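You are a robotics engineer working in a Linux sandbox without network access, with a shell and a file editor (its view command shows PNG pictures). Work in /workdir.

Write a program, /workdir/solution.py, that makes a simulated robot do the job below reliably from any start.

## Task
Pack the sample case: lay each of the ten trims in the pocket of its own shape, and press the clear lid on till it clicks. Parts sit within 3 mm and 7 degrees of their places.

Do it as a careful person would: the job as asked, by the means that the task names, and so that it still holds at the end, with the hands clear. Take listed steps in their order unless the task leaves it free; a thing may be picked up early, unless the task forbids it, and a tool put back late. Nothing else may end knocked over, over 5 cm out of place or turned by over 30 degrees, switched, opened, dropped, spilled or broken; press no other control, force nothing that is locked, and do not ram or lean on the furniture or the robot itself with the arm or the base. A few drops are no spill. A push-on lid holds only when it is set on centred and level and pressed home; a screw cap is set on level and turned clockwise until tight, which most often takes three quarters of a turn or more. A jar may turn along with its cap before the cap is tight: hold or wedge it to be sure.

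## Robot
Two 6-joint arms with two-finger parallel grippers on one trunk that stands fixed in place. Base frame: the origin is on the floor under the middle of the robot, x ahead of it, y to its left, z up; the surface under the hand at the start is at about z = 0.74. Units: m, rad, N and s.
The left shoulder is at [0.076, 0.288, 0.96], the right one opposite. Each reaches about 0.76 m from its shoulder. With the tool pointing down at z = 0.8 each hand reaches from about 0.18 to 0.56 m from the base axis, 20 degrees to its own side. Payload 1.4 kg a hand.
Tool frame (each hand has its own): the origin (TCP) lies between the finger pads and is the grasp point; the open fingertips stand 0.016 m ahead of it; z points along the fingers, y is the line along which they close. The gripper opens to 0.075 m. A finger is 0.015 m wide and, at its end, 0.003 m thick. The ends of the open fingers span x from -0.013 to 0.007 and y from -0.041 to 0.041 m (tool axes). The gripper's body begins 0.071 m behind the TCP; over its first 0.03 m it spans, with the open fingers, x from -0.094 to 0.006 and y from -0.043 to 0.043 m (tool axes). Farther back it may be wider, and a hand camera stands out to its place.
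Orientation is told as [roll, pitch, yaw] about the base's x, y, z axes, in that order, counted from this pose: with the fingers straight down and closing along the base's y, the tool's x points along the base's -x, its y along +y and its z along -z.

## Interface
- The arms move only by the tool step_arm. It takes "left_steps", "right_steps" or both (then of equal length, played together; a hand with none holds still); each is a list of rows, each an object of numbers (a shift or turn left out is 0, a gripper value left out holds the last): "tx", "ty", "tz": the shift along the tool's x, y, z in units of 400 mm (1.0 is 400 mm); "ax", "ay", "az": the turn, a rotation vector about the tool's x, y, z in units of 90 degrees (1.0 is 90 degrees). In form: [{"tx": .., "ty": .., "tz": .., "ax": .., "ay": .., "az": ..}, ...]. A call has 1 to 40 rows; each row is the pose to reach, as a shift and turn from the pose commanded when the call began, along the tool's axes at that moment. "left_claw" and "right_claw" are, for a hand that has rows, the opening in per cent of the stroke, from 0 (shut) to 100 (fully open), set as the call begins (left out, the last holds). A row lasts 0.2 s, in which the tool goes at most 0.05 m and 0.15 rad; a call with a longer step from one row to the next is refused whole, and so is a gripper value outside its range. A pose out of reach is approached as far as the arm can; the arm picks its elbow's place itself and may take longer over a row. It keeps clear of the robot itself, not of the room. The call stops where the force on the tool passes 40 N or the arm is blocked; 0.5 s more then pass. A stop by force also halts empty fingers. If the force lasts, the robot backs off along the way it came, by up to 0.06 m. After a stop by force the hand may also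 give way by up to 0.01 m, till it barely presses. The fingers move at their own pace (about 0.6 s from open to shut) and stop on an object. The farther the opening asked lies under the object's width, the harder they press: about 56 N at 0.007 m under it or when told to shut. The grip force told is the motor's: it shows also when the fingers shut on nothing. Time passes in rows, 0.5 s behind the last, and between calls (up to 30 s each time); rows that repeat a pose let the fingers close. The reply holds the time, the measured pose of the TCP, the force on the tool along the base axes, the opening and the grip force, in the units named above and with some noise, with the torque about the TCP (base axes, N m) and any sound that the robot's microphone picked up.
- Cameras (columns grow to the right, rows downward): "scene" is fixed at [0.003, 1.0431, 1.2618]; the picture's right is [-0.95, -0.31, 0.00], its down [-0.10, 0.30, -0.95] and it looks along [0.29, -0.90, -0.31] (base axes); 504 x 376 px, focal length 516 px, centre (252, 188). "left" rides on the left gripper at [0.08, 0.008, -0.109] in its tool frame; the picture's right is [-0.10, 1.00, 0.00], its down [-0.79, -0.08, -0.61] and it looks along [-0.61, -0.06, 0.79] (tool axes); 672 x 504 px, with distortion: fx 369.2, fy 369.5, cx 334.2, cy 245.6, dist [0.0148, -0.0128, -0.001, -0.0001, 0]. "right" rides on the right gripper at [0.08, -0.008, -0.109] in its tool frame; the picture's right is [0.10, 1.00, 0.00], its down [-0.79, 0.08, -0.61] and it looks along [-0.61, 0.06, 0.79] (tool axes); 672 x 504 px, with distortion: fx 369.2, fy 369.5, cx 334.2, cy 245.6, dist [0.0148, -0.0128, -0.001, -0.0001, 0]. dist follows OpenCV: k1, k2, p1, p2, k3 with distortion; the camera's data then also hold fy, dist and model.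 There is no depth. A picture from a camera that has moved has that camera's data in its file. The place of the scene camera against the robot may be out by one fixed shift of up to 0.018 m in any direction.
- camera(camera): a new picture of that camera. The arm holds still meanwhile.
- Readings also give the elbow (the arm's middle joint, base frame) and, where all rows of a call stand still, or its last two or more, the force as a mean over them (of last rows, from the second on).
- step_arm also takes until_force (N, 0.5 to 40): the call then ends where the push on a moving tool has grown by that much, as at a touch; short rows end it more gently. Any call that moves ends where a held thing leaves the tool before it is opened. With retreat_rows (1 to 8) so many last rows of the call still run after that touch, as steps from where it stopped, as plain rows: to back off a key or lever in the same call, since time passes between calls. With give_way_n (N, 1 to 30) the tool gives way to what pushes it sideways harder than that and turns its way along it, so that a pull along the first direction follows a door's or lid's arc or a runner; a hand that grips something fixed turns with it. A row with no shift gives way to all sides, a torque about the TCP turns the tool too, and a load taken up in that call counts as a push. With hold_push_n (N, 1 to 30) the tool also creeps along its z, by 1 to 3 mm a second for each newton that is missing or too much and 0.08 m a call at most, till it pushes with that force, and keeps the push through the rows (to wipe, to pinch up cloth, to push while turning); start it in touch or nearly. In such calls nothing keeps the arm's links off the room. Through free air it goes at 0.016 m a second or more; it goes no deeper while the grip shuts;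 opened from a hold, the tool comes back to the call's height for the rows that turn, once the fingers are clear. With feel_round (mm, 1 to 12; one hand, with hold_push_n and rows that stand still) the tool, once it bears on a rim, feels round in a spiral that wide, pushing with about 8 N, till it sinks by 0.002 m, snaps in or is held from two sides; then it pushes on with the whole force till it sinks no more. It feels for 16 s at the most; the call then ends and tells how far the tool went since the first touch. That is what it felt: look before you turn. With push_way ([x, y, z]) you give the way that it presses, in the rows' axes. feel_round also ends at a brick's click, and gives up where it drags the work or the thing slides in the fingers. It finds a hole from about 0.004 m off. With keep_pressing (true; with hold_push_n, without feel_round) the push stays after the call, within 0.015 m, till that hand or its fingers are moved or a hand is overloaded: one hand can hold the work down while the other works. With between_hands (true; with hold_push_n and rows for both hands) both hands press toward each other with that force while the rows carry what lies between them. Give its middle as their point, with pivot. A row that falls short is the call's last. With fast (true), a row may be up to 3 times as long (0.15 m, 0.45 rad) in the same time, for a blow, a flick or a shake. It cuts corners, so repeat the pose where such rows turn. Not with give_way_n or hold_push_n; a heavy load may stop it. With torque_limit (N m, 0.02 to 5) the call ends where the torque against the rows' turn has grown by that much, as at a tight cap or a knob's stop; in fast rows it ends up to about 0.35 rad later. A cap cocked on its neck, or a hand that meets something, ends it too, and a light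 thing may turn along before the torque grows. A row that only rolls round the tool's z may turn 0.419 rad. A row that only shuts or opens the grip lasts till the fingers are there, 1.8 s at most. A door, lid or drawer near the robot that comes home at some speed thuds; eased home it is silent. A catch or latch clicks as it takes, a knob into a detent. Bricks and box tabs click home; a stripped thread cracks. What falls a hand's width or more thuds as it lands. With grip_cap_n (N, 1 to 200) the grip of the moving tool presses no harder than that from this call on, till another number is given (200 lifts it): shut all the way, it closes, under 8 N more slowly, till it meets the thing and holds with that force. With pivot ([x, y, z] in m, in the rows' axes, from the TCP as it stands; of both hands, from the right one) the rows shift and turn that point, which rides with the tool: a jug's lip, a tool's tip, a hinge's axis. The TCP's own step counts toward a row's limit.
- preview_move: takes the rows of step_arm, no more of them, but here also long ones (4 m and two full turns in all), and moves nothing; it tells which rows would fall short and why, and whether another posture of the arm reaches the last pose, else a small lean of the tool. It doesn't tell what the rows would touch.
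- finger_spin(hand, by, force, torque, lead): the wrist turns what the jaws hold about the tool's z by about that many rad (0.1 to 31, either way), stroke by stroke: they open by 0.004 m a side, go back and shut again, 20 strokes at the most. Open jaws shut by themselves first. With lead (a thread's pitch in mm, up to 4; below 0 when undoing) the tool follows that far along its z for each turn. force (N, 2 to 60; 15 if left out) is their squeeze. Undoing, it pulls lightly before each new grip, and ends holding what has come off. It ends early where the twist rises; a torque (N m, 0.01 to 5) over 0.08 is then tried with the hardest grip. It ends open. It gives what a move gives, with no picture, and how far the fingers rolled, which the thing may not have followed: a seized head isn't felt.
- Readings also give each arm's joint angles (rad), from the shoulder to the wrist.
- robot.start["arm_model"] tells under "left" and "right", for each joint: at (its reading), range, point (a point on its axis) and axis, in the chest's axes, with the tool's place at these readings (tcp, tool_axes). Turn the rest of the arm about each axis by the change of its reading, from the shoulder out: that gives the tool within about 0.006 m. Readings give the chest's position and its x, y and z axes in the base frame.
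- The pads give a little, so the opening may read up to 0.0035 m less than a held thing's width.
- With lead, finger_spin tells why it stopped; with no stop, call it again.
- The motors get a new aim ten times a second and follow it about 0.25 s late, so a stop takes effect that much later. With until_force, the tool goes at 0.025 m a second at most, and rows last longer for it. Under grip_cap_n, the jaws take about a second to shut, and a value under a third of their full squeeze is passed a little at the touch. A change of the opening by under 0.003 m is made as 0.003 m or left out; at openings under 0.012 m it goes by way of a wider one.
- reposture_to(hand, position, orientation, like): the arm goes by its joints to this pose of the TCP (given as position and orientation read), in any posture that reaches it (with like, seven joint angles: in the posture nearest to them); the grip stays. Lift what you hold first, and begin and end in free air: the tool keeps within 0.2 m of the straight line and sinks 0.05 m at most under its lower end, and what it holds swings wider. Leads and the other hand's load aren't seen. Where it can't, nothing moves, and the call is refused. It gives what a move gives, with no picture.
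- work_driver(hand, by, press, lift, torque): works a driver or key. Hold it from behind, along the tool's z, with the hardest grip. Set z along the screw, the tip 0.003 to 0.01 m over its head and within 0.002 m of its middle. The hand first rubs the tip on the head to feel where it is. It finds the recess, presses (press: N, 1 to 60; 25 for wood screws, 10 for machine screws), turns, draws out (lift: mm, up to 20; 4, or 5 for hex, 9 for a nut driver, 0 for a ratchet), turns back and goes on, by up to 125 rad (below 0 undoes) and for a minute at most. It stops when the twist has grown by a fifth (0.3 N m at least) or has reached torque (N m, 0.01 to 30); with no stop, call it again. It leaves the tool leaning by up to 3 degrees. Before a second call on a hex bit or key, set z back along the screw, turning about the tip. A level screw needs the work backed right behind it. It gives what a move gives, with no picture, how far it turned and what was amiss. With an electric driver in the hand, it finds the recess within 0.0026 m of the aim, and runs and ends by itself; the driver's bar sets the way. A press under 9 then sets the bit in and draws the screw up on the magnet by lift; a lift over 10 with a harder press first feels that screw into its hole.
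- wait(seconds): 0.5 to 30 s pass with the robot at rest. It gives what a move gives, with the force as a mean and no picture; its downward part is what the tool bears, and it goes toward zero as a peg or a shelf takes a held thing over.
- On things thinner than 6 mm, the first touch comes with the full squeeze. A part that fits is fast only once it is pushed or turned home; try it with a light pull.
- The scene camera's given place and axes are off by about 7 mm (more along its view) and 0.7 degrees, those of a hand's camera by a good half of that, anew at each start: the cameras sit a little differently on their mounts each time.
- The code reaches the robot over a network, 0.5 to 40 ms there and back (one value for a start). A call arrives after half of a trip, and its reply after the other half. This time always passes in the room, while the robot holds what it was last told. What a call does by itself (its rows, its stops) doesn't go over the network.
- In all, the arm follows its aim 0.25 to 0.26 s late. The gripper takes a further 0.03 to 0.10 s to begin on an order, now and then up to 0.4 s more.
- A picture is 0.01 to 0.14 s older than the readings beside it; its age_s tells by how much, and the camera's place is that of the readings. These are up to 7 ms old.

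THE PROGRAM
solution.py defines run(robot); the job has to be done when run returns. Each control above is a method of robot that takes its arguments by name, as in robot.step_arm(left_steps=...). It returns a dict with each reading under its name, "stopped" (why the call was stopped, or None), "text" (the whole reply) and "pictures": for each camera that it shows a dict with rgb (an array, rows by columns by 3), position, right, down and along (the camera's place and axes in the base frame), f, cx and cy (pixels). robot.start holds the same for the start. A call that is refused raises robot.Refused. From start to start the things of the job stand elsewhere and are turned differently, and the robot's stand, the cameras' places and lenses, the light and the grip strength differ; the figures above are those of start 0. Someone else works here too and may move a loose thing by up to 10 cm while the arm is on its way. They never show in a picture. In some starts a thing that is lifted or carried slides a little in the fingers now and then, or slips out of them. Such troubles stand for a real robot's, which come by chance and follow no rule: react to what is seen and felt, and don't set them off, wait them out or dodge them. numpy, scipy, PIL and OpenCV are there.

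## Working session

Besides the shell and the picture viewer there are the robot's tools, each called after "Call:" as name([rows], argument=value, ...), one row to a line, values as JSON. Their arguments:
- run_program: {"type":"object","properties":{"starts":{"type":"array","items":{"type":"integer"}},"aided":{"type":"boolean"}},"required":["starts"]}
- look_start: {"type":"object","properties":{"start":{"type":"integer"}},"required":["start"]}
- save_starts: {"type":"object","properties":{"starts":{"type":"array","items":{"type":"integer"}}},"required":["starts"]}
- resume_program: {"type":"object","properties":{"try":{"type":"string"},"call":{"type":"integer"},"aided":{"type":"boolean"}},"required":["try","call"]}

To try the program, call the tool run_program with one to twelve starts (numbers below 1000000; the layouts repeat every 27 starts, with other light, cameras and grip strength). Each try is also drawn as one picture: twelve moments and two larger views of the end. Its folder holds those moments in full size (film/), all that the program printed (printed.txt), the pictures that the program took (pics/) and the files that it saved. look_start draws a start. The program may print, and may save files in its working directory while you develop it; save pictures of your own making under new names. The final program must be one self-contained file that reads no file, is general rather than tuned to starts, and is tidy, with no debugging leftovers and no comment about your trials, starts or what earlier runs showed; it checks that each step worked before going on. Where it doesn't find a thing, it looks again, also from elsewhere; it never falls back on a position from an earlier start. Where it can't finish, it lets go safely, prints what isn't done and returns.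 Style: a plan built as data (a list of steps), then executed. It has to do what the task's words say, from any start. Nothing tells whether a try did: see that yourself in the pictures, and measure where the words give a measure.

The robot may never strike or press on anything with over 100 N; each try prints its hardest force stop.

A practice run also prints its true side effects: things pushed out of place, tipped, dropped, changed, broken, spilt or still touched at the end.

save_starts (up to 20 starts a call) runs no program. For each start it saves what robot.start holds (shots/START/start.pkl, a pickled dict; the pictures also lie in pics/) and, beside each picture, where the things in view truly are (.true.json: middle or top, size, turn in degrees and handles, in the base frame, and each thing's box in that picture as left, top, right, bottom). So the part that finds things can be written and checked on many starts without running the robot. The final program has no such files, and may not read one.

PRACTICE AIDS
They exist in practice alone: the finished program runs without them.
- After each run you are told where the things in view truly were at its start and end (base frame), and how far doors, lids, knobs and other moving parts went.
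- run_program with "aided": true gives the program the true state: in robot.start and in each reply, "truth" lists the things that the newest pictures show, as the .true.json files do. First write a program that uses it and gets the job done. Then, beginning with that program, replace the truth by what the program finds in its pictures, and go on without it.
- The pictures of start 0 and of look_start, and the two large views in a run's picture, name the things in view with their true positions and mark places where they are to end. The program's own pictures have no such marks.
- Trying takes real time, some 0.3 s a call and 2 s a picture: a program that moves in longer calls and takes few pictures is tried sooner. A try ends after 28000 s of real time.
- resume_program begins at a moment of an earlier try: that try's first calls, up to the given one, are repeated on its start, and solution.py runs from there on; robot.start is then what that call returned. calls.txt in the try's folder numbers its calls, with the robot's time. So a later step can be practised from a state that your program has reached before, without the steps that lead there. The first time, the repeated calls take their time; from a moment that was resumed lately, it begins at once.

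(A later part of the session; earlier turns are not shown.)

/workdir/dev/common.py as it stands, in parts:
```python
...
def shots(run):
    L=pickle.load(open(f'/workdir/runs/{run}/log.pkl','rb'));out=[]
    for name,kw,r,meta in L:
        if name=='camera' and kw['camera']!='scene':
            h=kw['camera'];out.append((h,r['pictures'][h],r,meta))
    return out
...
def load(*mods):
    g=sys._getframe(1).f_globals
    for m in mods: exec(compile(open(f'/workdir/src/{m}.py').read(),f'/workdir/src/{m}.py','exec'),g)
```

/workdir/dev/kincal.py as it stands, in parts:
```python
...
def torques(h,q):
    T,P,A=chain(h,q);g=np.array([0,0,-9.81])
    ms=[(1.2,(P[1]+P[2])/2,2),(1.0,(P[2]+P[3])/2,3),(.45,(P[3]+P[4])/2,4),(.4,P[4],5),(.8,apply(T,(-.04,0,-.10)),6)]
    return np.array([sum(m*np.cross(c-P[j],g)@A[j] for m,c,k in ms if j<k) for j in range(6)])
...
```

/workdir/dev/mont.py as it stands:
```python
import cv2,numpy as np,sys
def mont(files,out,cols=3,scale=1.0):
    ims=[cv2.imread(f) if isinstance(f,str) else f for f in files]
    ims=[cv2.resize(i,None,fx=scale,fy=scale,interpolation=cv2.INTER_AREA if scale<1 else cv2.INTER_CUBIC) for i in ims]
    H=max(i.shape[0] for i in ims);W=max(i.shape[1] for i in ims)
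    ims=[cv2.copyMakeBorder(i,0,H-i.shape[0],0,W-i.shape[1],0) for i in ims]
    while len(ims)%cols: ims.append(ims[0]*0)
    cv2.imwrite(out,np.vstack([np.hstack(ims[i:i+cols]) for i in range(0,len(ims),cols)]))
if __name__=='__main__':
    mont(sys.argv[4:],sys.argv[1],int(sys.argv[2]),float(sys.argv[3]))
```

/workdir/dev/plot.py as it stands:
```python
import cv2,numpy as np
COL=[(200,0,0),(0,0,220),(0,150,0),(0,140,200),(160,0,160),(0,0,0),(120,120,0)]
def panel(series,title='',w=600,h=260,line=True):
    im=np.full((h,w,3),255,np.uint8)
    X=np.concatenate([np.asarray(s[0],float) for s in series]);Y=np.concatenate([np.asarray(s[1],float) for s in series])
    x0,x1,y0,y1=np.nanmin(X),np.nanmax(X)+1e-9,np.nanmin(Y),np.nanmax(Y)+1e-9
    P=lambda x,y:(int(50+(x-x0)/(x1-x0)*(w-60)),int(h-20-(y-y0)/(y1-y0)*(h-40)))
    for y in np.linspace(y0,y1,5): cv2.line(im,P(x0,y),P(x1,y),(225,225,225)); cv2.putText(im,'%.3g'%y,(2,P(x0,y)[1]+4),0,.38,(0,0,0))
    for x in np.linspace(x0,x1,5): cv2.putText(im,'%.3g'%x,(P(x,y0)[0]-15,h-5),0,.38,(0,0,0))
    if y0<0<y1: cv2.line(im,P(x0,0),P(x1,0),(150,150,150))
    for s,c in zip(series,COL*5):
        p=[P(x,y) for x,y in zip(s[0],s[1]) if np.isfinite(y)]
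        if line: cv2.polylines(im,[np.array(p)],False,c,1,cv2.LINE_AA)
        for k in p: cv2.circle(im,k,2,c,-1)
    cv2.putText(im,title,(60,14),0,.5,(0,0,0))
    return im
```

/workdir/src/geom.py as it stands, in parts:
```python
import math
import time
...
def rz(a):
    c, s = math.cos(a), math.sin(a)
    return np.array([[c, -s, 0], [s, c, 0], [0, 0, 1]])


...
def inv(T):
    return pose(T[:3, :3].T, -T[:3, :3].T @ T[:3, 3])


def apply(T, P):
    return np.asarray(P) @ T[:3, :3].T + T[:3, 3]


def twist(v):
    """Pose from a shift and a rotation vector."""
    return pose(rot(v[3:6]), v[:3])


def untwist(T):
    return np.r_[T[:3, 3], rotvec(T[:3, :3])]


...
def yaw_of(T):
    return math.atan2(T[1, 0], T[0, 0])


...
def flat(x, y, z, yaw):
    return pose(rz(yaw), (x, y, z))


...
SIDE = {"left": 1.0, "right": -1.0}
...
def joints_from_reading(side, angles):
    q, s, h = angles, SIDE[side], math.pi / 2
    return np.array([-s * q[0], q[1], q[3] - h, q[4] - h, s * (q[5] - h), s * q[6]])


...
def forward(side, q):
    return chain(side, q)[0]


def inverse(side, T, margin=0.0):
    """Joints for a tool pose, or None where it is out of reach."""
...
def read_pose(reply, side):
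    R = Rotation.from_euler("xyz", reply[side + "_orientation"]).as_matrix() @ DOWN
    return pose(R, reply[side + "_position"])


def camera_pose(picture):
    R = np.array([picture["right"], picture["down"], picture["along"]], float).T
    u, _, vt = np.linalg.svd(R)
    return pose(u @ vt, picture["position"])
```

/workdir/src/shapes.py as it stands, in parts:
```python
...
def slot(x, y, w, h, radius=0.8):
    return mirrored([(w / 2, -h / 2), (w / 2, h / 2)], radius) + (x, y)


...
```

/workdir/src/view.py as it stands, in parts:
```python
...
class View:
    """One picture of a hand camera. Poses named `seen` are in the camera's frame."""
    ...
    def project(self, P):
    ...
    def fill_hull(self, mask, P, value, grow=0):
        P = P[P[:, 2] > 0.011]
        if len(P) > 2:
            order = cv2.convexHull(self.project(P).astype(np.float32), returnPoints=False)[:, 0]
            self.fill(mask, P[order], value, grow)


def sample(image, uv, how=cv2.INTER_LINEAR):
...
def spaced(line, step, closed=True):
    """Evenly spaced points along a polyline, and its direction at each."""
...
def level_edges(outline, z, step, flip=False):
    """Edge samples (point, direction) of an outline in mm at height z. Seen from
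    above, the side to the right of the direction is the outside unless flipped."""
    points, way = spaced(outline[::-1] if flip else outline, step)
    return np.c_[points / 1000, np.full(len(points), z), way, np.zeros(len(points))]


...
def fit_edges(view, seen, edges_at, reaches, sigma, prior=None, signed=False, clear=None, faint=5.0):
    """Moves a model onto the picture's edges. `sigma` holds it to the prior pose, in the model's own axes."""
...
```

View /workdir/out/m.png

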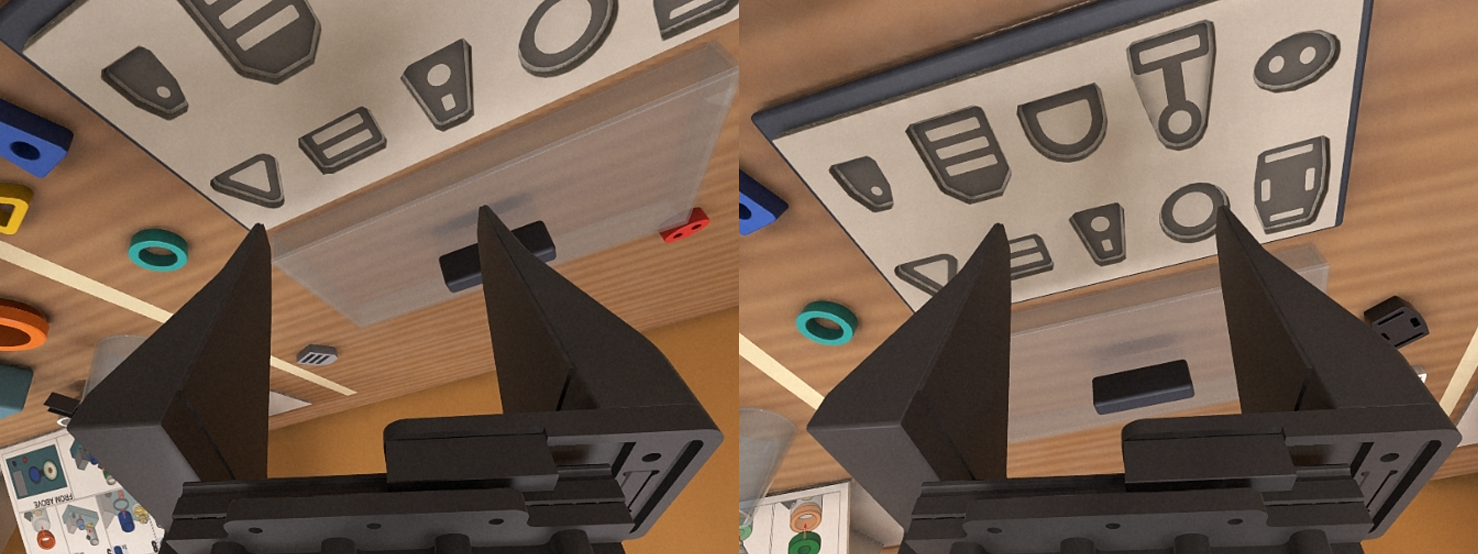

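```bash
cd /workdir && cat dev/boot.py; df -h /workdir /tmp | cat; du -sh runs; ls runs/006_start0 | head; cat runs/006_start0/calls.txt | head -5; python - <<'E'
import pickle
L=pickle.load(open('runs/007_start0/log.pkl','rb'))
for n,kw,r,m in L[1:4]: print(n,r['text'][:900],'\n')
E
```

```text
from common import *
from scipy.optimize import least_squares
d=pickle.load(open('shots/9/start.pkl','rb'));p=d['pictures']['left']
hsv=cv2.cvtColor(cv2.GaussianBlur(p['rgb'],(0,0),.8),cv2.COLOR_RGB2HSV)
m=((hsv[...,1]<80)&(hsv[...,2]>120)).astype(np.uint8)
n,lab=cv2.connectedComponents(m);m=(lab==lab[140,280]).astype(np.uint8)
c=cv2.convexHull(max(cv2.findContours(m,0,1)[0],key=cv2.contourArea));quad=cv2.approxPolyDP(c,6,True)[:,0].astype(float);print(quad)
T0=inv(camera_pose(p))@flat(.343,.08,.761,np.radians(-88))
def corners(H): return np.array([[-.126,-H,0],[.126,-H,0],[.126,H,0],[-.126,H,0]])
uv=proj(p,apply(T0,corners(.063)));quad=quad[[np.argmin(np.linalg.norm(quad-u,axis=1)) for u in uv]]
r=least_squares(lambda x:(proj(p,apply(T0@twist(x),corners(x[6])))-quad).ravel(),np.r_[np.zeros(6),.063]);print(r.x,r.fun)
T=T0@twist(r.x)
o,_=ortho(p,T,0,(-.14,.14),(-.075,.075),.001)
def feat(rgb):
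    g=np.log(rgb.astype(np.float32).mean(2)+10);return cv2.GaussianBlur(g,(0,0),1.2)-cv2.GaussianBlur(g,(0,0),8)
tmpl=feat(o)
def gripmask(p):
    g=cv2.GaussianBlur(p['rgb'],(0,0),2).max(2);m=(g<72).astype(np.uint8);m[:170]=0;m=cv2.morphologyEx(m,cv2.MORPH_OPEN,np.ones((5,5)))
    n,lab=cv2.connectedComponents(m);return cv2.dilate((lab==lab[480,330]).astype(np.uint8),np.ones((7,7)))
out={}
for run,Tc in (('006_start0',flat(.33,-.01,.761,-np.pi/2)),('006_start6',flat(.256,.121,.761,np.radians(91)))):
  for i,(h,p,_,_) in enumerate(shots(run)):
    T=inv(camera_pose(p))@Tc;gm=gripmask(p)
    def sample(T,xr=(-.14,.14),yr=(-.075,.075),res=.001):
        o,uv=ortho(p,T,0,xr,yr,res);ok=cv2.remap(1-gm,uv[...,0],uv[...,1],0).astype(np.float32)
        g=np.log(o.astype(np.float32).mean(2)+10);s=.001/res
        B=lambda k:cv2.GaussianBlur(g*ok,(0,0),k*s)/(cv2.GaussianBlur(ok,(0,0),k*s)+1e-4)
        return (B(1.2)-B(8))*ok,ok
    best=None;t2=cv2.resize(tmpl,None,fx=.5,fy=.5,interpolation=cv2.INTER_AREA)
    for a in np.radians(np.arange(-9,10,3)):
      for dz in (-.02,-.01,0,.01,.02):
        Tt=T@flat(0,0,dz,a);f,ok=sample(Tt,(-.2,.2),(-.135,.135),.002)
        R=cv2.matchTemplate(f,t2,cv2.TM_CCORR);_,v,_,l=cv2.minMaxLoc(R)
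        if best is None or v>best[0]: best=(v,Tt@shift((l[0]-30)*.002,-(l[1]-30)*.002,0))
    T=best[1]
    for sig in (2,.5):
        tb=cv2.GaussianBlur(tmpl,(0,0),sig);ok0=cv2.erode(sample(T)[1],np.ones((7,7)))>0;ok0[:9]=0;ok0[-9:]=0;ok0[:,:11]=0;ok0[:,-11:]=0
        for it in range(12):
            F=lambda x:cv2.GaussianBlur(sample(T@twist(x))[0],(0,0),sig)[ok0]
            f0=F(np.zeros(6));e=np.r_[[3e-4]*3,[3e-3]*3];J=np.array([(F(np.eye(6)[k]*e[k])-f0) for k in range(6)]).T
            a=f0@tb[ok0]/(tb[ok0]@tb[ok0]);x=np.linalg.solve(J.T@J+1e-3*np.eye(6),J.T@(a*tb[ok0]-f0));T=T@twist(x*e*1.3)
    cc=np.corrcoef(f0,tb[ok0])[0,1];out[run,i]=(T,cc,ok0.mean())
  print(run,np.array([out[run,i][1] for i in range(72)]))
pickle.dump(out,open('out/boot.pkl','wb'))
Filesystem      Size  Used Avail Use% Mounted on
/dev/vda        252G  1.8G   80G   3% /
/dev/vda        252G  1.8G   80G   3% /
290M	runs
calls.txt
film
film.png
log.pkl
pics
printed.txt
solution.py
1 3.8 s step_arm
2 8.9 s step_arm
3 8.9 s camera
4 13.9 s step_arm
5 13.9 s camera
step_arm time: 8.2
left_position: [0.3271, 0.1215, 0.9062]
left_orientation: [-0.29, -0.679, -1.171]
left_contact_force: [3.7, -1.3, 0.5]
left_torque: [0.07, 0.07, 0.06]
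left_width: 0.0749
left_grasp_force: 0.0
left_joint angles: [0.335, 0.11, 0.0, 2.079, 0.7, 0.878, -0.846]
left_elbow: [0.1061, 0.284, 1.222]
right_position: [0.318, -0.2332, 0.9571]
right_orientation: [0.015, -0.002, 0.005]
right_contact_force: [-0.6, 0.1, -1.2]
right_torque: [-0.03, -0.01, -0.01]
right_width: 0.0749
right_grasp_force: 0.1
right_joint angles: [0.211, 0.141, 0.0, 1.765, 1.232, 1.557, 0.206]
right_elbow: [0.1161, -0.2879, 1.221]
left joints allow a turn about the tool's z of: [1.047, -3.142]
chest position: [-0.0001, 0.0001, 0.9599]
chest axes: [[1.0, 0.0, 0.0], [0.0, 1.0, 0.0], [0.0, 0.0, 1.0]] 

step_arm time: 10.5
left_position: [0.3282, 0.121, 0.8943]
left_orientation: [-0.049, -0.869, -1.524]
left_contact_force: [2.6, -1.2, -0.2]
left_mean force: [2.91, -0.89, 0.13]
left_torque: [0.1, 0.07, 0.09]
left_width: 0.0749
left_grasp_force: 0.1
left_joint angles: [0.288, 0.068, 0.0, 2.229, 0.539, 0.744, -1.124]
left_elbow: [0.096, 0.289, 1.2231]
right_position: [0.3179, -0.2332, 0.9571]
right_orientation: [0.015, -0.002, 0.004]
right_contact_force: [0.7, -0.1, 0.8]
right_mean force: [0.15, -0.25, -0.04]
right_torque: [-0.04, 0.01, 0.0]
right_width: 0.0749
right_grasp_force: 0.0
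right_joint angles: [0.211, 0.141, 0.0, 1.765, 1.232, 1.557, 0.206]
right_elbow: [0.1161, -0.2879, 1.221]
left joints allow a turn about the tool's z of: [0.873, -3.491]
chest position: [-0.0001, 0.0001, 0.9599]
chest axes: [[1.0, 0.0, 0.0], [0.0, 1.0, 0.0], [0.0, 0.0, 1.0]] 

step_arm time: 13.0
left_position: [0.3282, 0.1212, 0.8944]
left_orientation: [-0.047, -0.869, -1.525]
left_contact_force: [3.0, -1.4, -0.2]
left_mean force: [2.62, -1.26, -0.03]
left_torque: [0.06, 0.06, 0.04]
left_width: 0.0749
left_grasp_force: 0.1
left_joint angles: [0.286, 0.066, 0.0, 2.229, 0.538, 0.744, -1.126]
left_elbow: [0.096, 0.289, 1.2231]
right_position: [0.3588, -0.172, 0.9062]
right_orientation: [0.012, -0.002, 0.002]
right_contact_force: [-0.8, -0.8, 0.2]
right_mean force: [-0.99, -1.01, 0.53]
right_torque: [0.03, 0.04, 0.03]
right_width: 0.0749
right_grasp_force: 0.1
right_joint angles: [0.353, 0.384, 0.0, 1.662, 1.089, 1.56, 0.351]
right_elbow: [0.1709, -0.259, 1.2049]
right joints allow a turn about the tool's z of: [1.745, -2.443]
chest position: [-0.0001, 0.0001, 0.9599]
chest axes: [[1.0, 0.0, 0.0], [0.0, 1.0, 0.0], [0.0, 0.0, 1.0]] 
```

```bash
cd /workdir && cat > dev/t.py <<'E'
from common import *
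load('shapes','view')
curves,depth,TT=pickle.load(open('out/ba3.pkl','rb'))
out=[]
for run,Tc,Tl in (('006_start0',flat(.33,-.01,.761,-np.pi/2),flat(.484,-.016,.764,-np.pi/2)),):
    S=shots(run);sc=[]
    for i,(h,p,_,_) in enumerate(S):
        if (run,i) in TT:
            v=View(p);seen=TT[run,i][0]@inv(Tc)@Tl
            uv=v.project(apply(seen,[(0,0,.012)]))[0]
            sc.append((uv[1] if 60<uv[0]<610 else 999,i))
    print(sorted(sc)[:8])
    for _,i in sorted(sc)[:2]:
        im=S[i][1]['rgb'][:340].astype(np.float32)
        im=np.clip((im-cv2.GaussianBlur(im,(0,0),6))*1.5+im,0,255).astype(np.uint8)
        out.append(im[...,::-1])
mont(out,'out/m.png',1,2)
E
python dev/t.py
```

```text
[(np.float64(-321.242621655514), 56), (np.float64(-83.63893789399364), 45), (np.float64(-57.340125223432636), 22), (np.float64(-53.99660818052544), 12), (np.float64(15.775104423170433), 51), (np.float64(196.4460544218237), 3), (np.float64(202.53872508054718), 30), (np.float64(208.2083387048971), 25)]
```

View /workdir/out/m.png

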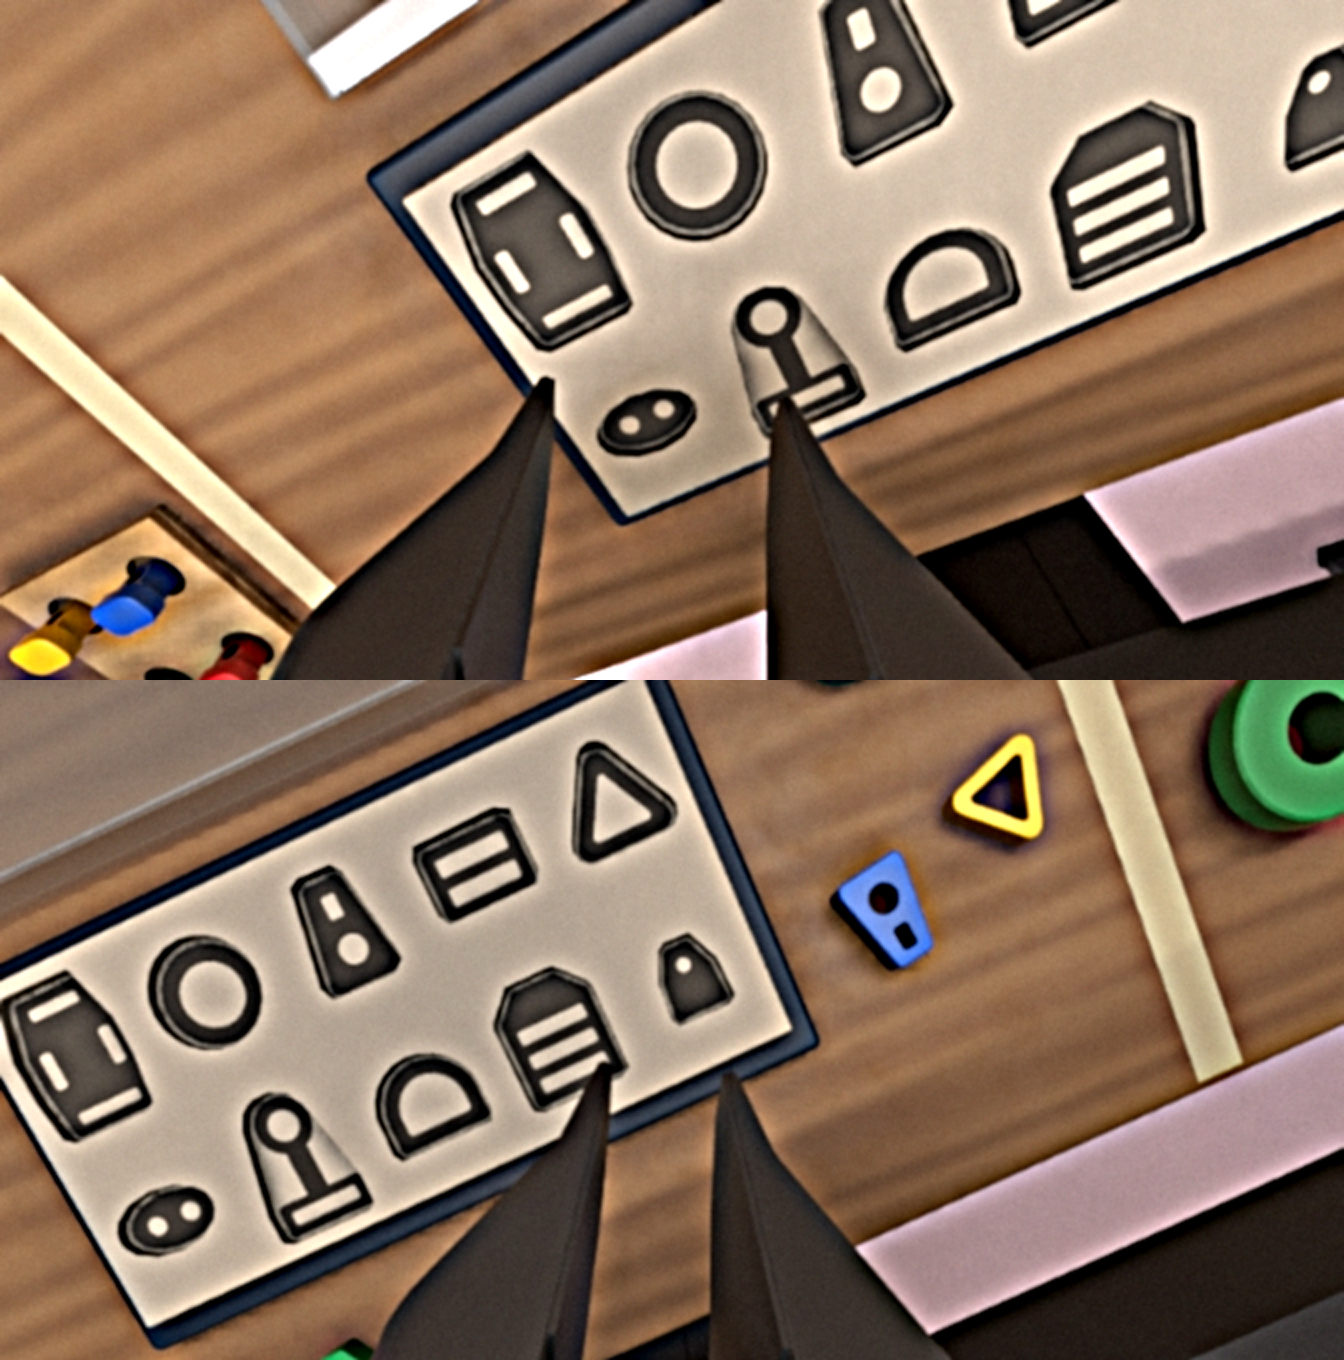

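```bash
cd /workdir && cat > src/models.py <<'E'

# -------------------------------------------------------------------- models

TABLE = 0.74
INSERT_TOP, POCKET_DEPTH, PRINT_DEPTH, POCKET_GAP = 0.021, 0.005, 0.0045, 1.7
INSERT, CASE_BASE = slot(0, 0, 249.7, 123.7, 0.5), slot(0, 0, 270, 144, 2)
FULL_OPEN, TIP_AHEAD = 0.075, 0.0155

# Cross-sections of a finger in mm: z, least x, greatest x, thickness.
FINGER = np.array([(15.5, -5, 6, 2.6), (1.4, -17.3, 6.1, 5.2), (-13, -31, 6.3, 7.9), (-62, -75, 6.5, 28.3)])
# The line that bounds a finger as its camera sees it: x, thickness, z.
FINGER_LINE = np.array([(6.44, 27.61, -60.43), (6.26, 7.89, -13.02), (6.01, 2.59, 15.84), (5.31, 0, 15.33),
                        (-5.09, 0, 15.23), (-17.3, 0, 1.44), (-31.06, 0.94, -13.51), (-55.7, 2.58, -41.33)])


def box(low, high):
    return np.array(list(itertools.product(*zip(low, high)))) / 1000


def finger_section(row, width, sign):
    z, x0, x1, thick = row
    return box((x0, 0, z), (x1, thick, z))[::2] * (1, sign, 1) + (0, sign * width / 2, 0)


def finger_edges(width):
    points, way = spaced(FINGER_LINE, 1.0, closed=False)
    edges = np.c_[points / 1000 + (0, width / 2, 0), way]
    return np.r_[edges, edges * (1, -1, 1, -1, 1, -1)]


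def hide_hand(view, eye, width):
    """Marks the pixels that the hand covers; `eye` is the camera in the tool's frame."""
    for sign in (-1, 1):
        for a, b in zip(FINGER, FINGER[1:]):
            corners = np.r_[finger_section(a, width, sign), finger_section(b, width, sign)]
            view.fill_hull(view.clear, apply(inv(eye), corners), 0, 2)
    view.fill_hull(view.clear, apply(inv(eye), box((-94, -95, -100), (8, 95, -61))), 0, 2)


class Stencil:
    """A flat shape as a raster, for asking which points lie in it."""
    PER_MM = 5

    def __init__(self, outlines, holes=()):
        self.half = np.abs(np.vstack(outlines)).max(0) + 10
        self.image = np.zeros(np.ceil(2 * self.half[::-1] * self.PER_MM).astype(int), np.uint8)
        for polygons, value in ((outlines, 1), (holes, 0)):
            for polygon in polygons:
                cv2.fillPoly(self.image, [np.round((polygon + self.half) * self.PER_MM * 16).astype(np.int32)],
                             value, shift=4)
        self.inward = (cv2.distanceTransform(self.image, cv2.DIST_L2, 5)
                       - cv2.distanceTransform(1 - self.image, cv2.DIST_L2, 5)) / self.PER_MM

    def depth(self, P):
        """How far, in mm, points given in m lie inside the shape."""
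        uv = np.clip((P[..., :2] * 1000 + self.half) * self.PER_MM, 0, np.array(self.image.shape[::-1]) - 1)
        return sample(self.inward, uv, cv2.INTER_NEAREST)


def grown(outline, gap):
    points = (outline[:, None] + arc(0, 0, gap, 0, 345, 24)).reshape(-1, 2)
    return cv2.convexHull(points.astype(np.float32))[:, 0].astype(float)


def toward(eye, P, z):
    """Where the lines from the points to the eye cross the height z."""
    return P + (eye - P) * ((z - P[:, 2]) / (eye[2] - P[:, 2]))[:, None]


class CaseModel:
    """The case, with its origin in the middle of the insert's top."""

    def __init__(self):
        rims = [grown(trim.outline, POCKET_GAP) + trim.pocket for trim in TRIMS]
        holes = [hole + trim.pocket for trim in TRIMS for hole in trim.holes]
        self.pockets = Stencil(rims)
        self.bright = Stencil([INSERT], rims)
        self.spots = Stencil(holes)
        self.top = np.vstack([level_edges(INSERT, 0, 2.0, flip=True)] + [level_edges(rim, 0, 1.5) for rim in rims])
        self.prints = np.vstack([level_edges(hole, -PRINT_DEPTH, 1.5, flip=True) for hole in holes])

    def edges(self, seen):
        open_to_view = self.pockets.depth(toward(inv(seen)[:3, 3], self.prints[:, :3], 0)) > 1.2
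        return np.r_[self.top, self.prints[open_to_view]]

    def brightness(self, P):
        return (self.bright.depth(P) > 0) | (self.spots.depth(P) > 0)


CASE = CaseModel()
E
sed -i 's/^import math$/import itertools\nimport math/' src/geom.py
cat > src/find.py <<'E'

# ------------------------------------------------------------------- finding


def grid(centre, half, cell):
    """Points of a level grid round a centre, indexed [row, column] = [y, x]."""
    xs, ys = (np.arange(-round(h / cell), round(h / cell) + 1) * cell for h in np.broadcast_to(half, 2))
    return np.stack(np.broadcast_arrays(xs, ys[:, None], 0.0), -1) + centre


def rectified(view, seen, points, image):
    """The picture's values at points of a frame, and which of them it shows."""
    P = apply(seen, points)
    uv = view.project(P)
    shown = (sample(view.clear, uv, cv2.INTER_NEAREST) > 0) & (np.hypot(P[..., 0], P[..., 1]) < 1.3 * P[..., 2])
    return sample(image, uv), shown


def local_contrast(image, shown, fine, coarse):
    shown = shown.astype(np.float32)

    def mean(size):
        return cv2.GaussianBlur(image * shown, (0, 0), size) / (cv2.GaussianBlur(shown, (0, 0), size) + 1e-3)

    return (mean(fine) - mean(coarse)) * shown


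def fit_fingers(views, mount, width):
    """The camera's true place on the hand, from the fingers' outline in a set of pictures."""
    view = copy.copy(views[0])
    view.grey = np.mean([v.grey for v in views], 0)
    view.clear = np.ones_like(view.clear)
    edges = finger_edges(width)
    fit = fit_edges(view, inv(mount), lambda _: edges, (24, 16, 10, 6, 3, 2, 1.5, 1.5),
                    (0.005,) * 3 + (0.008,) * 3, signed=True, faint=2.0)
    return inv(fit.seen), fit


def fit_case(view, seen, reaches=(8, 5, 3, 2, 1.5), clear=None):
    return fit_edges(view, seen, CASE.edges, reaches, (0.03,) * 3 + (0.08,) * 3, signed=True, clear=clear, faint=4.0)


def search_case(view, camera, centre, half, yaws, cell=0.003):
    """Best fit of the case among the places where its pattern of pockets matches the picture."""
    image = np.log(cv2.GaussianBlur(view.grey, (0, 0), 1) + 10)
    tile = grid((0, 0, 0), (0.145, 0.145), cell)
    matches = []
    for rise in (-0.02, 0.0, 0.02):
        points = grid((*centre, TABLE + INSERT_TOP + rise), np.add(half, 0.145), cell)
        contrast = np.clip(local_contrast(*rectified(view, inv(camera), points, image), 0.7, 3), -0.25, 0.25)
        for yaw in yaws:
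            local = tile @ rz(yaw)
            within = (np.abs(local[..., 0]) < 0.13) & (np.abs(local[..., 1]) < 0.067)
            pattern = local_contrast(CASE.brightness(local).astype(np.float32), within, 0.8, 3)
            _, score, _, (u, v) = cv2.minMaxLoc(cv2.matchTemplate(contrast, pattern, cv2.TM_CCORR))
            matches.append((score, flat(*points[v + len(tile) // 2, u + len(tile) // 2], yaw)))
    matches.sort(key=lambda match: -match[0])
    return max((fit_case(view, inv(camera) @ place, (10, 8, 5, 3, 2, 1.5)) for _, place in matches[:4]),
               key=lambda fit: fit.count)
E
sed -i 's/^import itertools$/import copy\nimport itertools/' src/geom.py
cat > dev/t.py <<'E'
from common import *
load('shapes','view','models','find')
curves,depth,TT=pickle.load(open('out/ba3.pkl','rb'))
for run,Tc in (('006_start0',flat(.33,-.01,.761,-np.pi/2)),('006_start6',flat(.256,.121,.761,np.radians(91)))):
    L=pickle.load(open(f'runs/{run}/log.pkl','rb'));st=L[0][2];i=-1;V={'left':[],'right':[]}
    for name,kw,r,meta in L:
        if 'left_position' in r:last=r
        if name=='camera':
            i+=1;h=kw['camera'];V[h].append((i,View(r['pictures'][h]),last[h+'_width'],camera_pose(r['pictures'][h])))
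    for h in V:
        M=inv(read_pose(st,h))@camera_pose(st['pictures'][h])
        op=[v for i,v,w,C in V[h] if w>.074]
        for sub in (op[:6],op[6:12]):
            eye,f=fit_fingers(sub,M,.075);print(run,h,len(sub),untwist(inv(M)@eye)*1e3,round(f.share,2),np.sqrt(np.diag(f.spread))*1e3)
        for i,v,w,C in V[h][:7]:
            hide_hand(v,eye,w);t=time.time()
            f=search_case(v,C,(.35,.05),(.2,.3),np.radians(np.arange(0,360,6)))
            print('  ',i,'%.2f %d %.2f  %.1fs'%(f.share,f.count,f.cover,time.time()-t),untwist(inv(TT[run,i][0])@f.seen)*1e3 if (run,i) in TT else None)
im=v.rgb[...,::-1].copy();im[v.clear==0]+=(0,40,0);cv2.imwrite('out/m.png',im)
E
python dev/t.py
```

```text
006_start0 left 6 [-0.954  1.564  2.939 -1.256  2.955 -5.427] 0.91 [0.052 0.067 0.099 1.496 1.294 2.226]
006_start0 left 6 [-0.985  1.633  2.597 -1.     3.145 -5.331] 0.91 [0.053 0.068 0.098 1.501 1.324 2.231]
   0 0.97 1626 0.95  0.3s [ 0.034 -0.002 -0.022  0.686 -0.307  0.22 ]
   1 0.98 1144 0.67  0.3s None
   2 0.98 1606 0.93  0.3s [ 0.013  0.001  0.055 -0.084 -0.536 -0.06 ]
   3 0.95 965 0.58  0.3s [ 0.055 -0.003 -0.022  1.252  0.25   0.082]
   4 0.98 1717 1.00  0.3s [ 0.021  0.006 -0.015  0.625 -0.421  0.211]
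   5 0.97 1451 0.85  0.3s [ 0.029  0.011  0.039 -0.773 -0.468 -0.045]
   6 0.95 851 0.51  0.3s [ 0.013 -0.011  0.048 -0.562 -0.026  0.134]
006_start0 right 6 [ 0.386  3.474 -3.205  3.328  5.538  1.578] 0.88 [0.058 0.074 0.111 1.66  1.433 2.5  ]
006_start0 right 6 [ 0.553  3.501 -3.32   3.47   4.397  1.838] 0.89 [0.058 0.073 0.111 1.643 1.43  2.477]
   36 0.92 1335 0.83  0.3s [-0.001 -0.033  0.08   2.119 -0.724  0.087]
   37 0.90 772 0.49  0.3s None
   38 0.92 1005 0.62  0.3s [-0.022 -0.019  0.067  1.126  0.027  0.082]
   39 0.89 671 0.44  0.3s None
   40 0.93 1260 0.78  0.3s [ 0.021 -0.025  0.114  1.945  0.064 -0.012]
   41 0.91 800 0.51  0.3s None
   42 0.95 1508 0.91  0.3s [-0.026 -0.022  0.116  0.707 -0.943 -0.222]
006_start6 left 6 [ 3.741  1.227  1.594  6.699 -0.833  5.336] 0.89 [0.057 0.066 0.102 1.457 1.345 2.215]
006_start6 left 6 [ 3.808  1.209  1.746  6.663 -1.286  5.507] 0.9 [0.057 0.067 0.102 1.475 1.356 2.254]
   0 0.98 974 0.57  0.3s [-0.009  0.019  0.034  0.936 -0.878  0.297]
   1 0.93 1197 0.73  0.3s None
   2 0.94 1332 0.81  0.3s [ 0.005  0.021 -0.008 -0.053 -0.492 -0.377]
   3 0.97 1630 0.96  0.3s [ 0.017  0.009  0.029  1.055 -0.074  0.156]
   4 0.93 1206 0.74  0.3s None
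   5 0.95 1429 0.92  0.3s None
   6 0.96 1157 0.70  0.3s None
006_start6 right 6 [ 4.832 -2.622  1.218  2.14   1.383 -0.74 ] 0.91 [0.055 0.063 0.099 1.305 1.396 2.076]
006_start6 right 6 [ 4.803 -2.515  0.855  2.826  1.715 -0.55 ] 0.91 [0.055 0.062 0.098 1.3   1.396 2.067]
   36 0.94 1163 0.71  0.3s None
   37 0.96 1556 0.92  0.3s [ 0.029  0.011 -0.02   0.497 -0.441  0.048]
   38 0.96 1448 0.87  0.3s None
   39 0.93 1482 0.91  0.3s [-0.003  0.005  0.006  0.692 -0.252  0.157]
   40 0.97 1636 0.96  0.3s [0.015 0.05  0.076 0.412 0.22  0.089]
   41 0.95 1321 0.80  0.3s None
   42 0.91 456 0.29  0.3s [-0.002  0.078  0.106  1.122 -1.323  1.014][ WARN:0@9.574] global loadsave.cpp:1063 imwrite_ Unsupported depth image for selected encoder is fallbacked to CV_8U.
```

```bash
cd /workdir && cat > dev/t.py <<'E'
from common import *
load('shapes','view','models','find')
import kincal
from scipy.optimize import least_squares
data={}
for run,Tc in (('006_start0',flat(.33,-.01,.761,-np.pi/2)),('006_start6',flat(.256,.121,.761,np.radians(91)))):
    L=pickle.load(open(f'runs/{run}/log.pkl','rb'));st=L[0][2];V={'left':[],'right':[]};d=[]
    for name,kw,r,meta in L:
        if 'left_position' in r:
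            last=r
            for h in SIDE: d.append(untwist(inv(read_pose(r,h))@forward(h,joints_from_reading(h,r[h+'_joint angles']))))
        if name=='camera':
            h=kw['camera'];V[h].append((View(r['pictures'][h]),last[h+'_width'],camera_pose(r['pictures'][h]),joints_from_reading(h,last[h+'_joint angles']),inverse(h,meta['cmd'][h],-1),read_pose(last,h)))
    print('FK-read',np.mean(d,0)*1e3,np.std(d,0)*1e3)
    for h in V:
        M=inv(read_pose(st,h))@camera_pose(st['pictures'][h])
        d=[untwist(inv(x[5])@x[2]@inv(M)) for x in V[h]];print(' pic-read',np.mean(d,0)*1e3,np.std(d,0)*1e3)
        eye,f=fit_fingers([x[0] for x in V[h] if x[1]>.074][:8],M,.075);D=[]
        for v,w,C,q,c,_ in V[h]:
            hide_hand(v,eye,w);f=search_case(v,C,Tc[:2,3],.05,[yaw_of(Tc)+a for a in(-.1,0,.1)])
            if f.share>.8 and f.count>400:D.append((C@inv(M),q,c,f))
        data[run,h]=(M,eye,D,Tc)
pickle.dump({k:(M,e,[(a,b,c,f.seen,f.spread) for a,b,c,f in D],Tc) for k,(M,e,D,Tc) in data.items()},open('out/cal.pkl','wb'))
E
python dev/t.py
cat > dev/t2.py <<'E'
from common import *
import kincal
from scipy.optimize import least_squares
data=pickle.load(open('out/cal.pkl','rb'))
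PLAY=np.array([3.5,1.7,0,1,2,1.5])*1e-3
for (run,h),(M,eye,D,Tc) in data.items():
  tau=[kincal.torques(h,d[1]) for d in D]
  for name,sm,n in (('fixed',1e-2,99),('soft',1,99),('free',10,99),('fixed',1e-2,10),('soft',1,10)):
    def one(x,d,t):
        T,q,c,seen,sp=d
        e=x[:6]+np.r_[0,x[6:9],0,0]*t-PLAY*np.tanh((c-q)/.005)
        tool=forward(h,q+e)@inv(forward(h,q))@T@twist(x[9:15])
        return untwist(inv(tool)@Tc@flat(x[15],x[16],0,x[17])@inv(seen)@inv(eye))
    def res(x): return np.r_[np.ravel([one(x,d,t)/np.r_[[.0006]*3,[.0025]*3] for d,t in list(zip(D,tau))[:n]]),x[:6]/.04,(x[6:9]-[.001,.001,.01])/[.001,.0015,.005],x[9:12]/.001/sm,x[12:15]/.004/sm,x[15:]/.05]
    f=least_squares(res,np.zeros(18),x_scale=.01);r=np.array([one(f.x,d,t) for d,t in zip(D,tau)])
    print(run[-1],h[0],len(D),name,n,np.round(np.sqrt((r**2).mean(0))*1e3,1),'x',np.round(f.x*1e3,1).tolist())
E
python dev/t2.py
```

```text
FK-read [ 0.032  0.012 -0.021  0.058  0.038 -0.201] [0.254 0.245 0.257 1.001 1.059 1.066]
 pic-read [-0.037  0.471 -0.097  0.573 -0.111  0.493] [0.397 0.572 0.228 1.013 0.617 0.542]
 pic-read [ 0.142  0.275  0.13   0.319 -0.695 -0.305] [0.255 0.246 0.159 0.864 0.824 0.575]
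FK-read [ 0.019  0.024 -0.002  0.031 -0.122 -0.025] [0.235 0.246 0.218 0.984 1.167 1.077]
 pic-read [-0.541  0.031  0.37   0.499  1.051  0.125] [0.604 0.412 0.266 1.303 2.099 0.574]
 pic-read [-0.336  0.284  0.245  0.819  0.919 -1.295] [0.225 0.153 0.198 2.01  1.211 0.728]
0 l 35 fixed 99 [1.  1.1 0.8 2.5 2.8 1.3] x [2.8, 6.8, -21.2, 78.4, 25.6, -63.3, 0.4, 3.8, 5.3, -0.0, -0.0, 0.0, -0.0, -0.0, 0.0, -3.3, -18.0, 0.4]
0 l 35 soft 99 [0.9 0.9 0.7 2.4 2.8 1.2] x [3.2, 2.3, -21.1, 87.4, 25.6, -63.3, 0.6, 2.5, 10.6, 0.0, -0.6, 2.5, -0.5, -1.4, 1.2, -3.4, -18.2, -0.2]
0 l 35 free 99 [0.9 0.9 0.7 2.4 2.8 1.2] x [3.2, 1.4, -20.9, 88.5, 25.5, -27.7, 0.6, 2.4, 11.3, 0.0, 1.0, 2.9, -0.5, -1.4, 36.8, -3.4, -18.2, -0.2]
0 l 35 fixed 10 [1.1 1.1 0.9 2.7 3.2 1.4] x [2.8, 17.4, -21.7, 83.4, 26.1, -63.5, -0.0, 1.6, 9.0, -0.0, -0.0, 0.0, -0.0, -0.0, 0.0, -1.9, -16.5, 0.3]
0 l 35 soft 10 [1.1 1.  0.8 3.  3.4 1.5] x [2.6, 22.5, -32.8, 90.8, 25.9, -62.1, -0.2, 1.9, 12.7, -0.4, -0.5, 1.3, -0.4, -2.2, 0.9, -1.1, -16.3, 0.7]
0 r 36 fixed 99 [0.6 0.6 0.9 2.7 2.5 2.2] x [2.5, -20.2, 10.8, -19.5, -43.3, -15.0, 1.6, -0.0, 9.8, -0.0, -0.0, -0.0, 0.0, -0.0, 0.0, 3.5, 4.1, -1.8]
0 r 36 soft 99 [0.5 0.6 0.8 2.5 2.6 2.3] x [2.9, -19.1, 8.8, -22.1, -42.4, -15.8, 1.5, 0.9, 9.0, -0.4, -0.1, -0.7, 1.3, -0.9, 0.1, 3.5, 3.9, -2.4]
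0 r 36 free 99 [0.5 0.5 0.8 2.5 2.6 2.3] x [2.9, -18.9, 8.7, -22.3, -42.4, -13.1, 1.5, 1.0, 8.8, -0.4, -0.0, -0.8, 1.4, -0.9, 2.9, 3.5, 3.9, -2.4]
0 r 36 fixed 10 [0.9 0.8 1.  2.6 2.8 2.2] x [1.6, -19.5, 12.0, -22.1, -44.0, -12.8, 1.1, 1.2, 8.3, -0.0, 0.0, -0.0, 0.0, 0.0, -0.0, 4.4, 3.7, -0.2]
0 r 36 soft 10 [0.9 0.8 1.  2.6 3.  2.2] x [1.5, -17.1, 10.9, -24.1, -44.2, -12.6, 1.0, 1.6, 7.2, -0.2, 0.3, -0.7, 0.3, 0.5, -0.1, 4.2, 3.9, -0.1]
6 l 35 fixed 99 [0.7 0.6 0.5 2.4 2.5 3.5] x [0.2, -12.8, 11.2, 55.1, -4.9, -4.7, 1.5, 1.0, 10.4, 0.0, -0.0, 0.0, -0.0, 0.0, 0.0, -0.0, 18.2, 3.1]
6 l 35 soft 99 [0.6 0.5 0.5 2.3 2.5 3.5] x [1.4, -8.8, 4.1, 60.8, -4.7, -7.5, 1.4, 0.7, 11.4, 0.7, -0.5, 1.2, -0.3, -0.0, 0.6, -0.4, 17.5, 1.0]
6 l 35 free 99 [0.6 0.5 0.5 2.3 2.5 3.5] x [1.5, -8.8, 3.4, 62.0, -4.7, 4.0, 1.4, 0.6, 11.9, 0.7, -0.0, 1.4, -0.3, -0.1, 12.4, -0.5, 17.5, 0.9]
6 l 35 fixed 10 [0.8 0.7 0.5 2.7 2.7 4. ] x [0.7, -5.1, 4.6, 56.0, -5.9, -4.4, 0.9, 1.4, 5.2, 0.0, -0.0, 0.0, -0.0, -0.0, 0.0, -0.9, 17.4, 2.3]
6 l 35 soft 10 [0.7 0.5 0.5 2.7 2.9 3.9] x [2.0, -2.0, -2.0, 63.2, -6.3, -7.6, 0.8, 1.0, 6.7, 0.5, -0.5, 1.5, -1.3, -0.7, 0.5, -1.1, 16.9, 0.2]
6 r 36 fixed 99 [1.1 0.7 0.8 2.8 3.1 4. ] x [4.0, 0.7, -5.1, 7.9, -34.1, 27.0, 0.5, 2.1, 5.6, 0.0, -0.0, 0.0, -0.0, -0.0, 0.0, -2.5, 0.6, -5.9]
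6 r 36 soft 99 [1.1 0.7 0.9 2.2 2.2 4.1] x [3.5, 0.6, -5.6, 10.5, -34.5, 27.7, 0.5, 1.9, 6.4, 0.2, -0.0, 0.2, -1.5, -2.7, -0.5, -3.0, 0.6, -5.1]
6 r 36 free 99 [1.1 0.7 0.9 2.2 2.1 4.1] x [3.5, 0.4, -5.5, 10.7, -34.4, 3.1, 0.5, 1.9, 6.5, 0.2, -1.1, 0.3, -1.5, -2.8, -25.2, -3.0, 0.6, -5.0]
6 r 36 fixed 10 [1.3 1.  0.9 2.6 3.7 4.4] x [2.6, 3.9, -0.4, 8.0, -33.7, 28.5, 0.0, 1.6, 10.5, -0.0, -0.0, 0.0, -0.0, -0.0, 0.0, -2.9, 1.3, -3.9]
6 r 36 soft 10 [1.4 1.  0.9 2.1 2.7 4.6] x [2.3, 2.4, -0.3, 8.4, -33.8, 28.8, 0.1, 1.9, 12.2, -0.3, -0.1, -0.0, -1.5, -2.9, -0.3, -3.4, 1.4, -3.6]
```

```bash
cd /workdir && ls runs/007_start0/pics | head -12; cat runs/007_start0/calls.txt | head -12; python - <<'E'
import pickle,cv2,numpy as np,glob
L=pickle.load(open('runs/007_start0/log.pkl','rb'))
c=[r for n,kw,r,m in L if n=='camera']
print(c[0].keys(),c[0]['text'],c[0]['taken'])
f=sorted(glob.glob('runs/007_start0/pics/*.png'))
for g in f[:6]:
    im=cv2.imread(g)[...,::-1]
    p=list(c[0]['pictures'].values())[0]['rgb']
    print(g, im.shape==p.shape and np.abs(im.astype(int)-p).max())
print([ (n,list(r['pictures'])) for n,kw,r,m in L[:8]])
E
```

```text
000_left.json
000_left.png
000_right.json
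000_right.png
000_scene.json
000_scene.png
005_left.json
005_left.png
008_left.json
008_left.png
010_left.json
010_left.png
1 8.2 s step_arm
2 10.5 s step_arm
3 13.0 s step_arm
4 13.0 s camera
5 14.5 s step_arm
6 14.5 s camera
7 18.8 s step_arm
8 18.8 s camera
9 20.5 s step_arm
10 20.5 s camera
11 21.9 s step_arm
12 21.9 s camera
dict_keys(['stopped', 'text', 'taken', 'pictures']) taken 
runs/007_start0/pics/000_left.png 201
runs/007_start0/pics/000_right.png 204
runs/007_start0/pics/000_scene.png False
runs/007_start0/pics/005_left.png 0
runs/007_start0/pics/008_left.png 139
runs/007_start0/pics/010_left.png 164
[('start', ['scene', 'right', 'left']), ('step_arm', []), ('step_arm', []), ('step_arm', []), ('camera', ['left']), ('step_arm', []), ('camera', ['left']), ('step_arm', [])]
```

```bash
cd /workdir && cat > dev/t3.py <<'E'
from common import *
import kincal
from scipy.optimize import least_squares
data=pickle.load(open('out/cal.pkl','rb'))
PLAY=np.array([3.5,1.7,0,1,2,1.5])*1e-3
for (run,h),(M,eye,D,Tc) in data.items():
  tau=[kincal.torques(h,d[1]) for d in D]
  for name,sb in (('nobase',[1e-5]*6),('xy',[.02,.02]+[1e-5]*4),('xyz',[.02]*3+[1e-5]*3),('all',[.02]*5+[1e-5])):
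    def one(x,d,t):
        T,q,c,seen,sp=d
        e=x[:6]+np.r_[0,x[6:9],0,0]*t-PLAY*np.tanh((c-q)/.005)
        B=shift(.06,.3*SIDE[h],.9)
        tool=B@twist(x[9:15])@inv(B)@forward(h,q+e)@inv(forward(h,q))@T
        return untwist(inv(tool)@Tc@inv(seen)@inv(eye))
    def res(x): return np.r_[np.ravel([one(x,d,t)/np.r_[[.0006]*3,[.0025]*3] for d,t in list(zip(D,tau))]),x[:6]/.04,(x[6:9]-[.001,.001,.01])/[.001,.0015,.005],x[9:15]/sb]
    f=least_squares(res,np.zeros(15),x_scale=.01);r=np.array([one(f.x,d,t) for d,t in zip(D,tau)])
    print(run[-1],h[0],len(D),name,np.round(np.sqrt((r**2).mean(0))*1e3,1),'x',np.round(f.x*1e3,1).tolist())
L=pickle.load(open('runs/006_start0/log.pkl','rb'));print(L[0][2]['arm_model']['left']);print([t for t in L[0][2]['truth'] if t['name']=='sample case'],[t for t in L[-1][2]['truth'] if t['name']=='sample case'])
E
python dev/t3.py
```

```text
0 l 35 nobase [2.6 2.8 1.5 7.  5.9 2.3] x [27.6, 94.7, -97.0, 109.8, 26.8, -87.5, -2.9, 1.0, 10.3, 0.0, -0.0, 0.0, 0.0, -0.0, 0.0]
0 l 35 xy [1.  1.1 0.8 2.5 2.8 1.3] x [2.4, 6.8, -21.2, 78.4, 25.6, -63.3, 0.4, 3.8, 5.3, 18.1, -3.2, -0.0, 0.0, -0.0, 0.0]
0 l 35 xyz [0.9 1.  0.6 2.4 2.6 1.3] x [1.8, -15.4, -8.7, 93.9, 25.6, -62.7, 1.4, 0.7, 9.8, 19.3, -4.2, -5.7, 0.0, -0.0, 0.0]
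0 l 35 all [0.8 0.9 0.5 1.9 2.  0.8] x [1.8, 7.7, -7.9, 93.3, 17.7, -62.9, 0.8, 0.0, 9.2, 20.3, -3.7, -5.5, -5.5, -16.5, 0.0]
0 r 36 nobase [0.9 0.6 0.9 4.3 2.5 2.7] x [15.4, -22.5, 19.3, -19.9, -43.5, -25.5, 1.6, -1.2, 7.9, -0.0, 0.0, 0.0, -0.0, -0.0, 0.0]
0 r 36 xy [0.6 0.6 0.9 2.7 2.5 2.2] x [4.3, -20.2, 10.8, -19.5, -43.3, -15.0, 1.6, -0.0, 9.8, -3.6, 3.0, 0.0, -0.0, -0.0, 0.0]
0 r 36 xyz [0.6 0.6 0.8 2.6 2.5 2.2] x [4.5, -13.8, 8.6, -25.2, -43.3, -15.2, 1.3, 0.9, 8.2, -3.7, 2.8, 1.8, -0.0, -0.0, 0.0]
0 r 36 all [0.4 0.4 0.3 2.1 1.7 0.8] x [4.9, 2.2, 9.9, -25.8, -31.1, -16.6, 0.8, 0.4, 6.1, -2.5, 1.8, 2.0, -2.7, -16.1, 0.0]
6 l 35 nobase [3.2 2.9 2.1 6.  4.7 3.6] x [32.1, 60.2, -61.8, 68.8, -1.7, -38.5, -1.7, 2.8, 4.0, 0.0, -0.0, -0.0, 0.0, -0.0, 0.0]
6 l 35 xy [0.7 0.6 0.5 2.4 2.5 3.5] x [-2.9, -12.8, 11.2, 55.1, -4.9, -4.7, 1.5, 1.0, 10.5, 18.8, 0.9, -0.0, 0.0, -0.0, -0.0]
6 l 35 xyz [0.7 0.6 0.5 2.3 2.5 3.5] x [-2.8, -18.6, 10.6, 65.9, -4.9, -4.8, 1.8, -0.3, 13.1, 18.7, 0.9, -2.6, 0.0, -0.0, -0.0]
6 l 35 all [0.6 0.5 0.4 2.  2.6 3.5] x [-1.8, -8.3, 9.2, 66.5, -9.1, -6.1, 1.2, -0.5, 11.7, 18.7, 1.2, -2.8, 1.1, -7.0, -0.0]
6 r 36 nobase [1.2 0.9 0.9 3.3 3.2 3.9] x [5.6, 18.2, -23.3, 13.6, -34.1, 31.1, -0.2, 2.4, 5.6, 0.0, 0.0, 0.0, -0.0, -0.0, 0.0]
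6 r 36 xy [1.1 0.7 0.8 2.8 3.1 4. ] x [9.8, 0.7, -5.2, 7.9, -34.1, 27.0, 0.5, 2.1, 5.6, 3.0, 1.4, -0.0, -0.0, -0.0, 0.0]
6 r 36 xyz [1.  0.7 0.8 2.8 3.1 4. ] x [9.6, -2.8, -3.6, 11.2, -34.1, 27.2, 0.6, 1.5, 6.3, 3.0, 1.7, -1.2, -0.0, -0.0, 0.0]
6 r 36 all [0.8 0.8 0.4 2.  2.8 3.3] x [10.8, -8.7, 1.9, 10.5, -18.8, 25.5, 0.6, 0.9, 7.3, 5.3, 0.4, -1.1, -12.1, -11.5, 0.0]
{'at': [0.61453, 0.40596, 0.0, 1.42017, 1.30778, 1.58109, 0.60319], 'range': [[-2.58309, 3.01942], [-1.53589, 2.05949], [0.0, 0.0], [0.03491, 3.05433], [-1.53589, 1.53589], [0.03491, 3.10669], [-2.05949, 2.05949]], 'point': [[0.06, 0.3, -0.0409], [0.0763, 0.2884, 0.0], [0.0763, 0.2884, 0.0], [0.1615, 0.2283, 0.2425], [0.3676, 0.0829, 0.2387], [0.4003, 0.0599, 0.165], [0.3685, 0.0828, 0.1294]], 'axis': [[0.0, 0.0, -1.0], [0.5765, 0.8171, 0.0], [0.0, 0.0, 0.0], [0.5765, 0.8171, 0.0], [0.5765, 0.8171, 0.0], [0.817, -0.5765, 0.0076], [-0.0122, -0.0041, 0.9999]], 'slides': [False, False, False, False, False, False, False], 'tcp': [0.3261, 0.0838, -0.0021], 'tool_axes': [[-0.9999, 0.0113, -0.0122], [0.0112, 0.9999, 0.0042], [0.0122, 0.0041, -0.9999]]}
[{'name': 'sample case', 'centre': [0.33, -0.01, 0.75], 'size': [0.27, 0.144, 0.021], 'yaw': -90.0, 'tilt': 0, 'foot_top_z': [0.74, 0.761]}] [{'name': 'sample case', 'centre': [0.33, -0.01, 0.75], 'size': [0.27, 0.144, 0.021], 'yaw': -90.0, 'tilt': 0, 'foot_top_z': [0.74, 0.761]}]
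```

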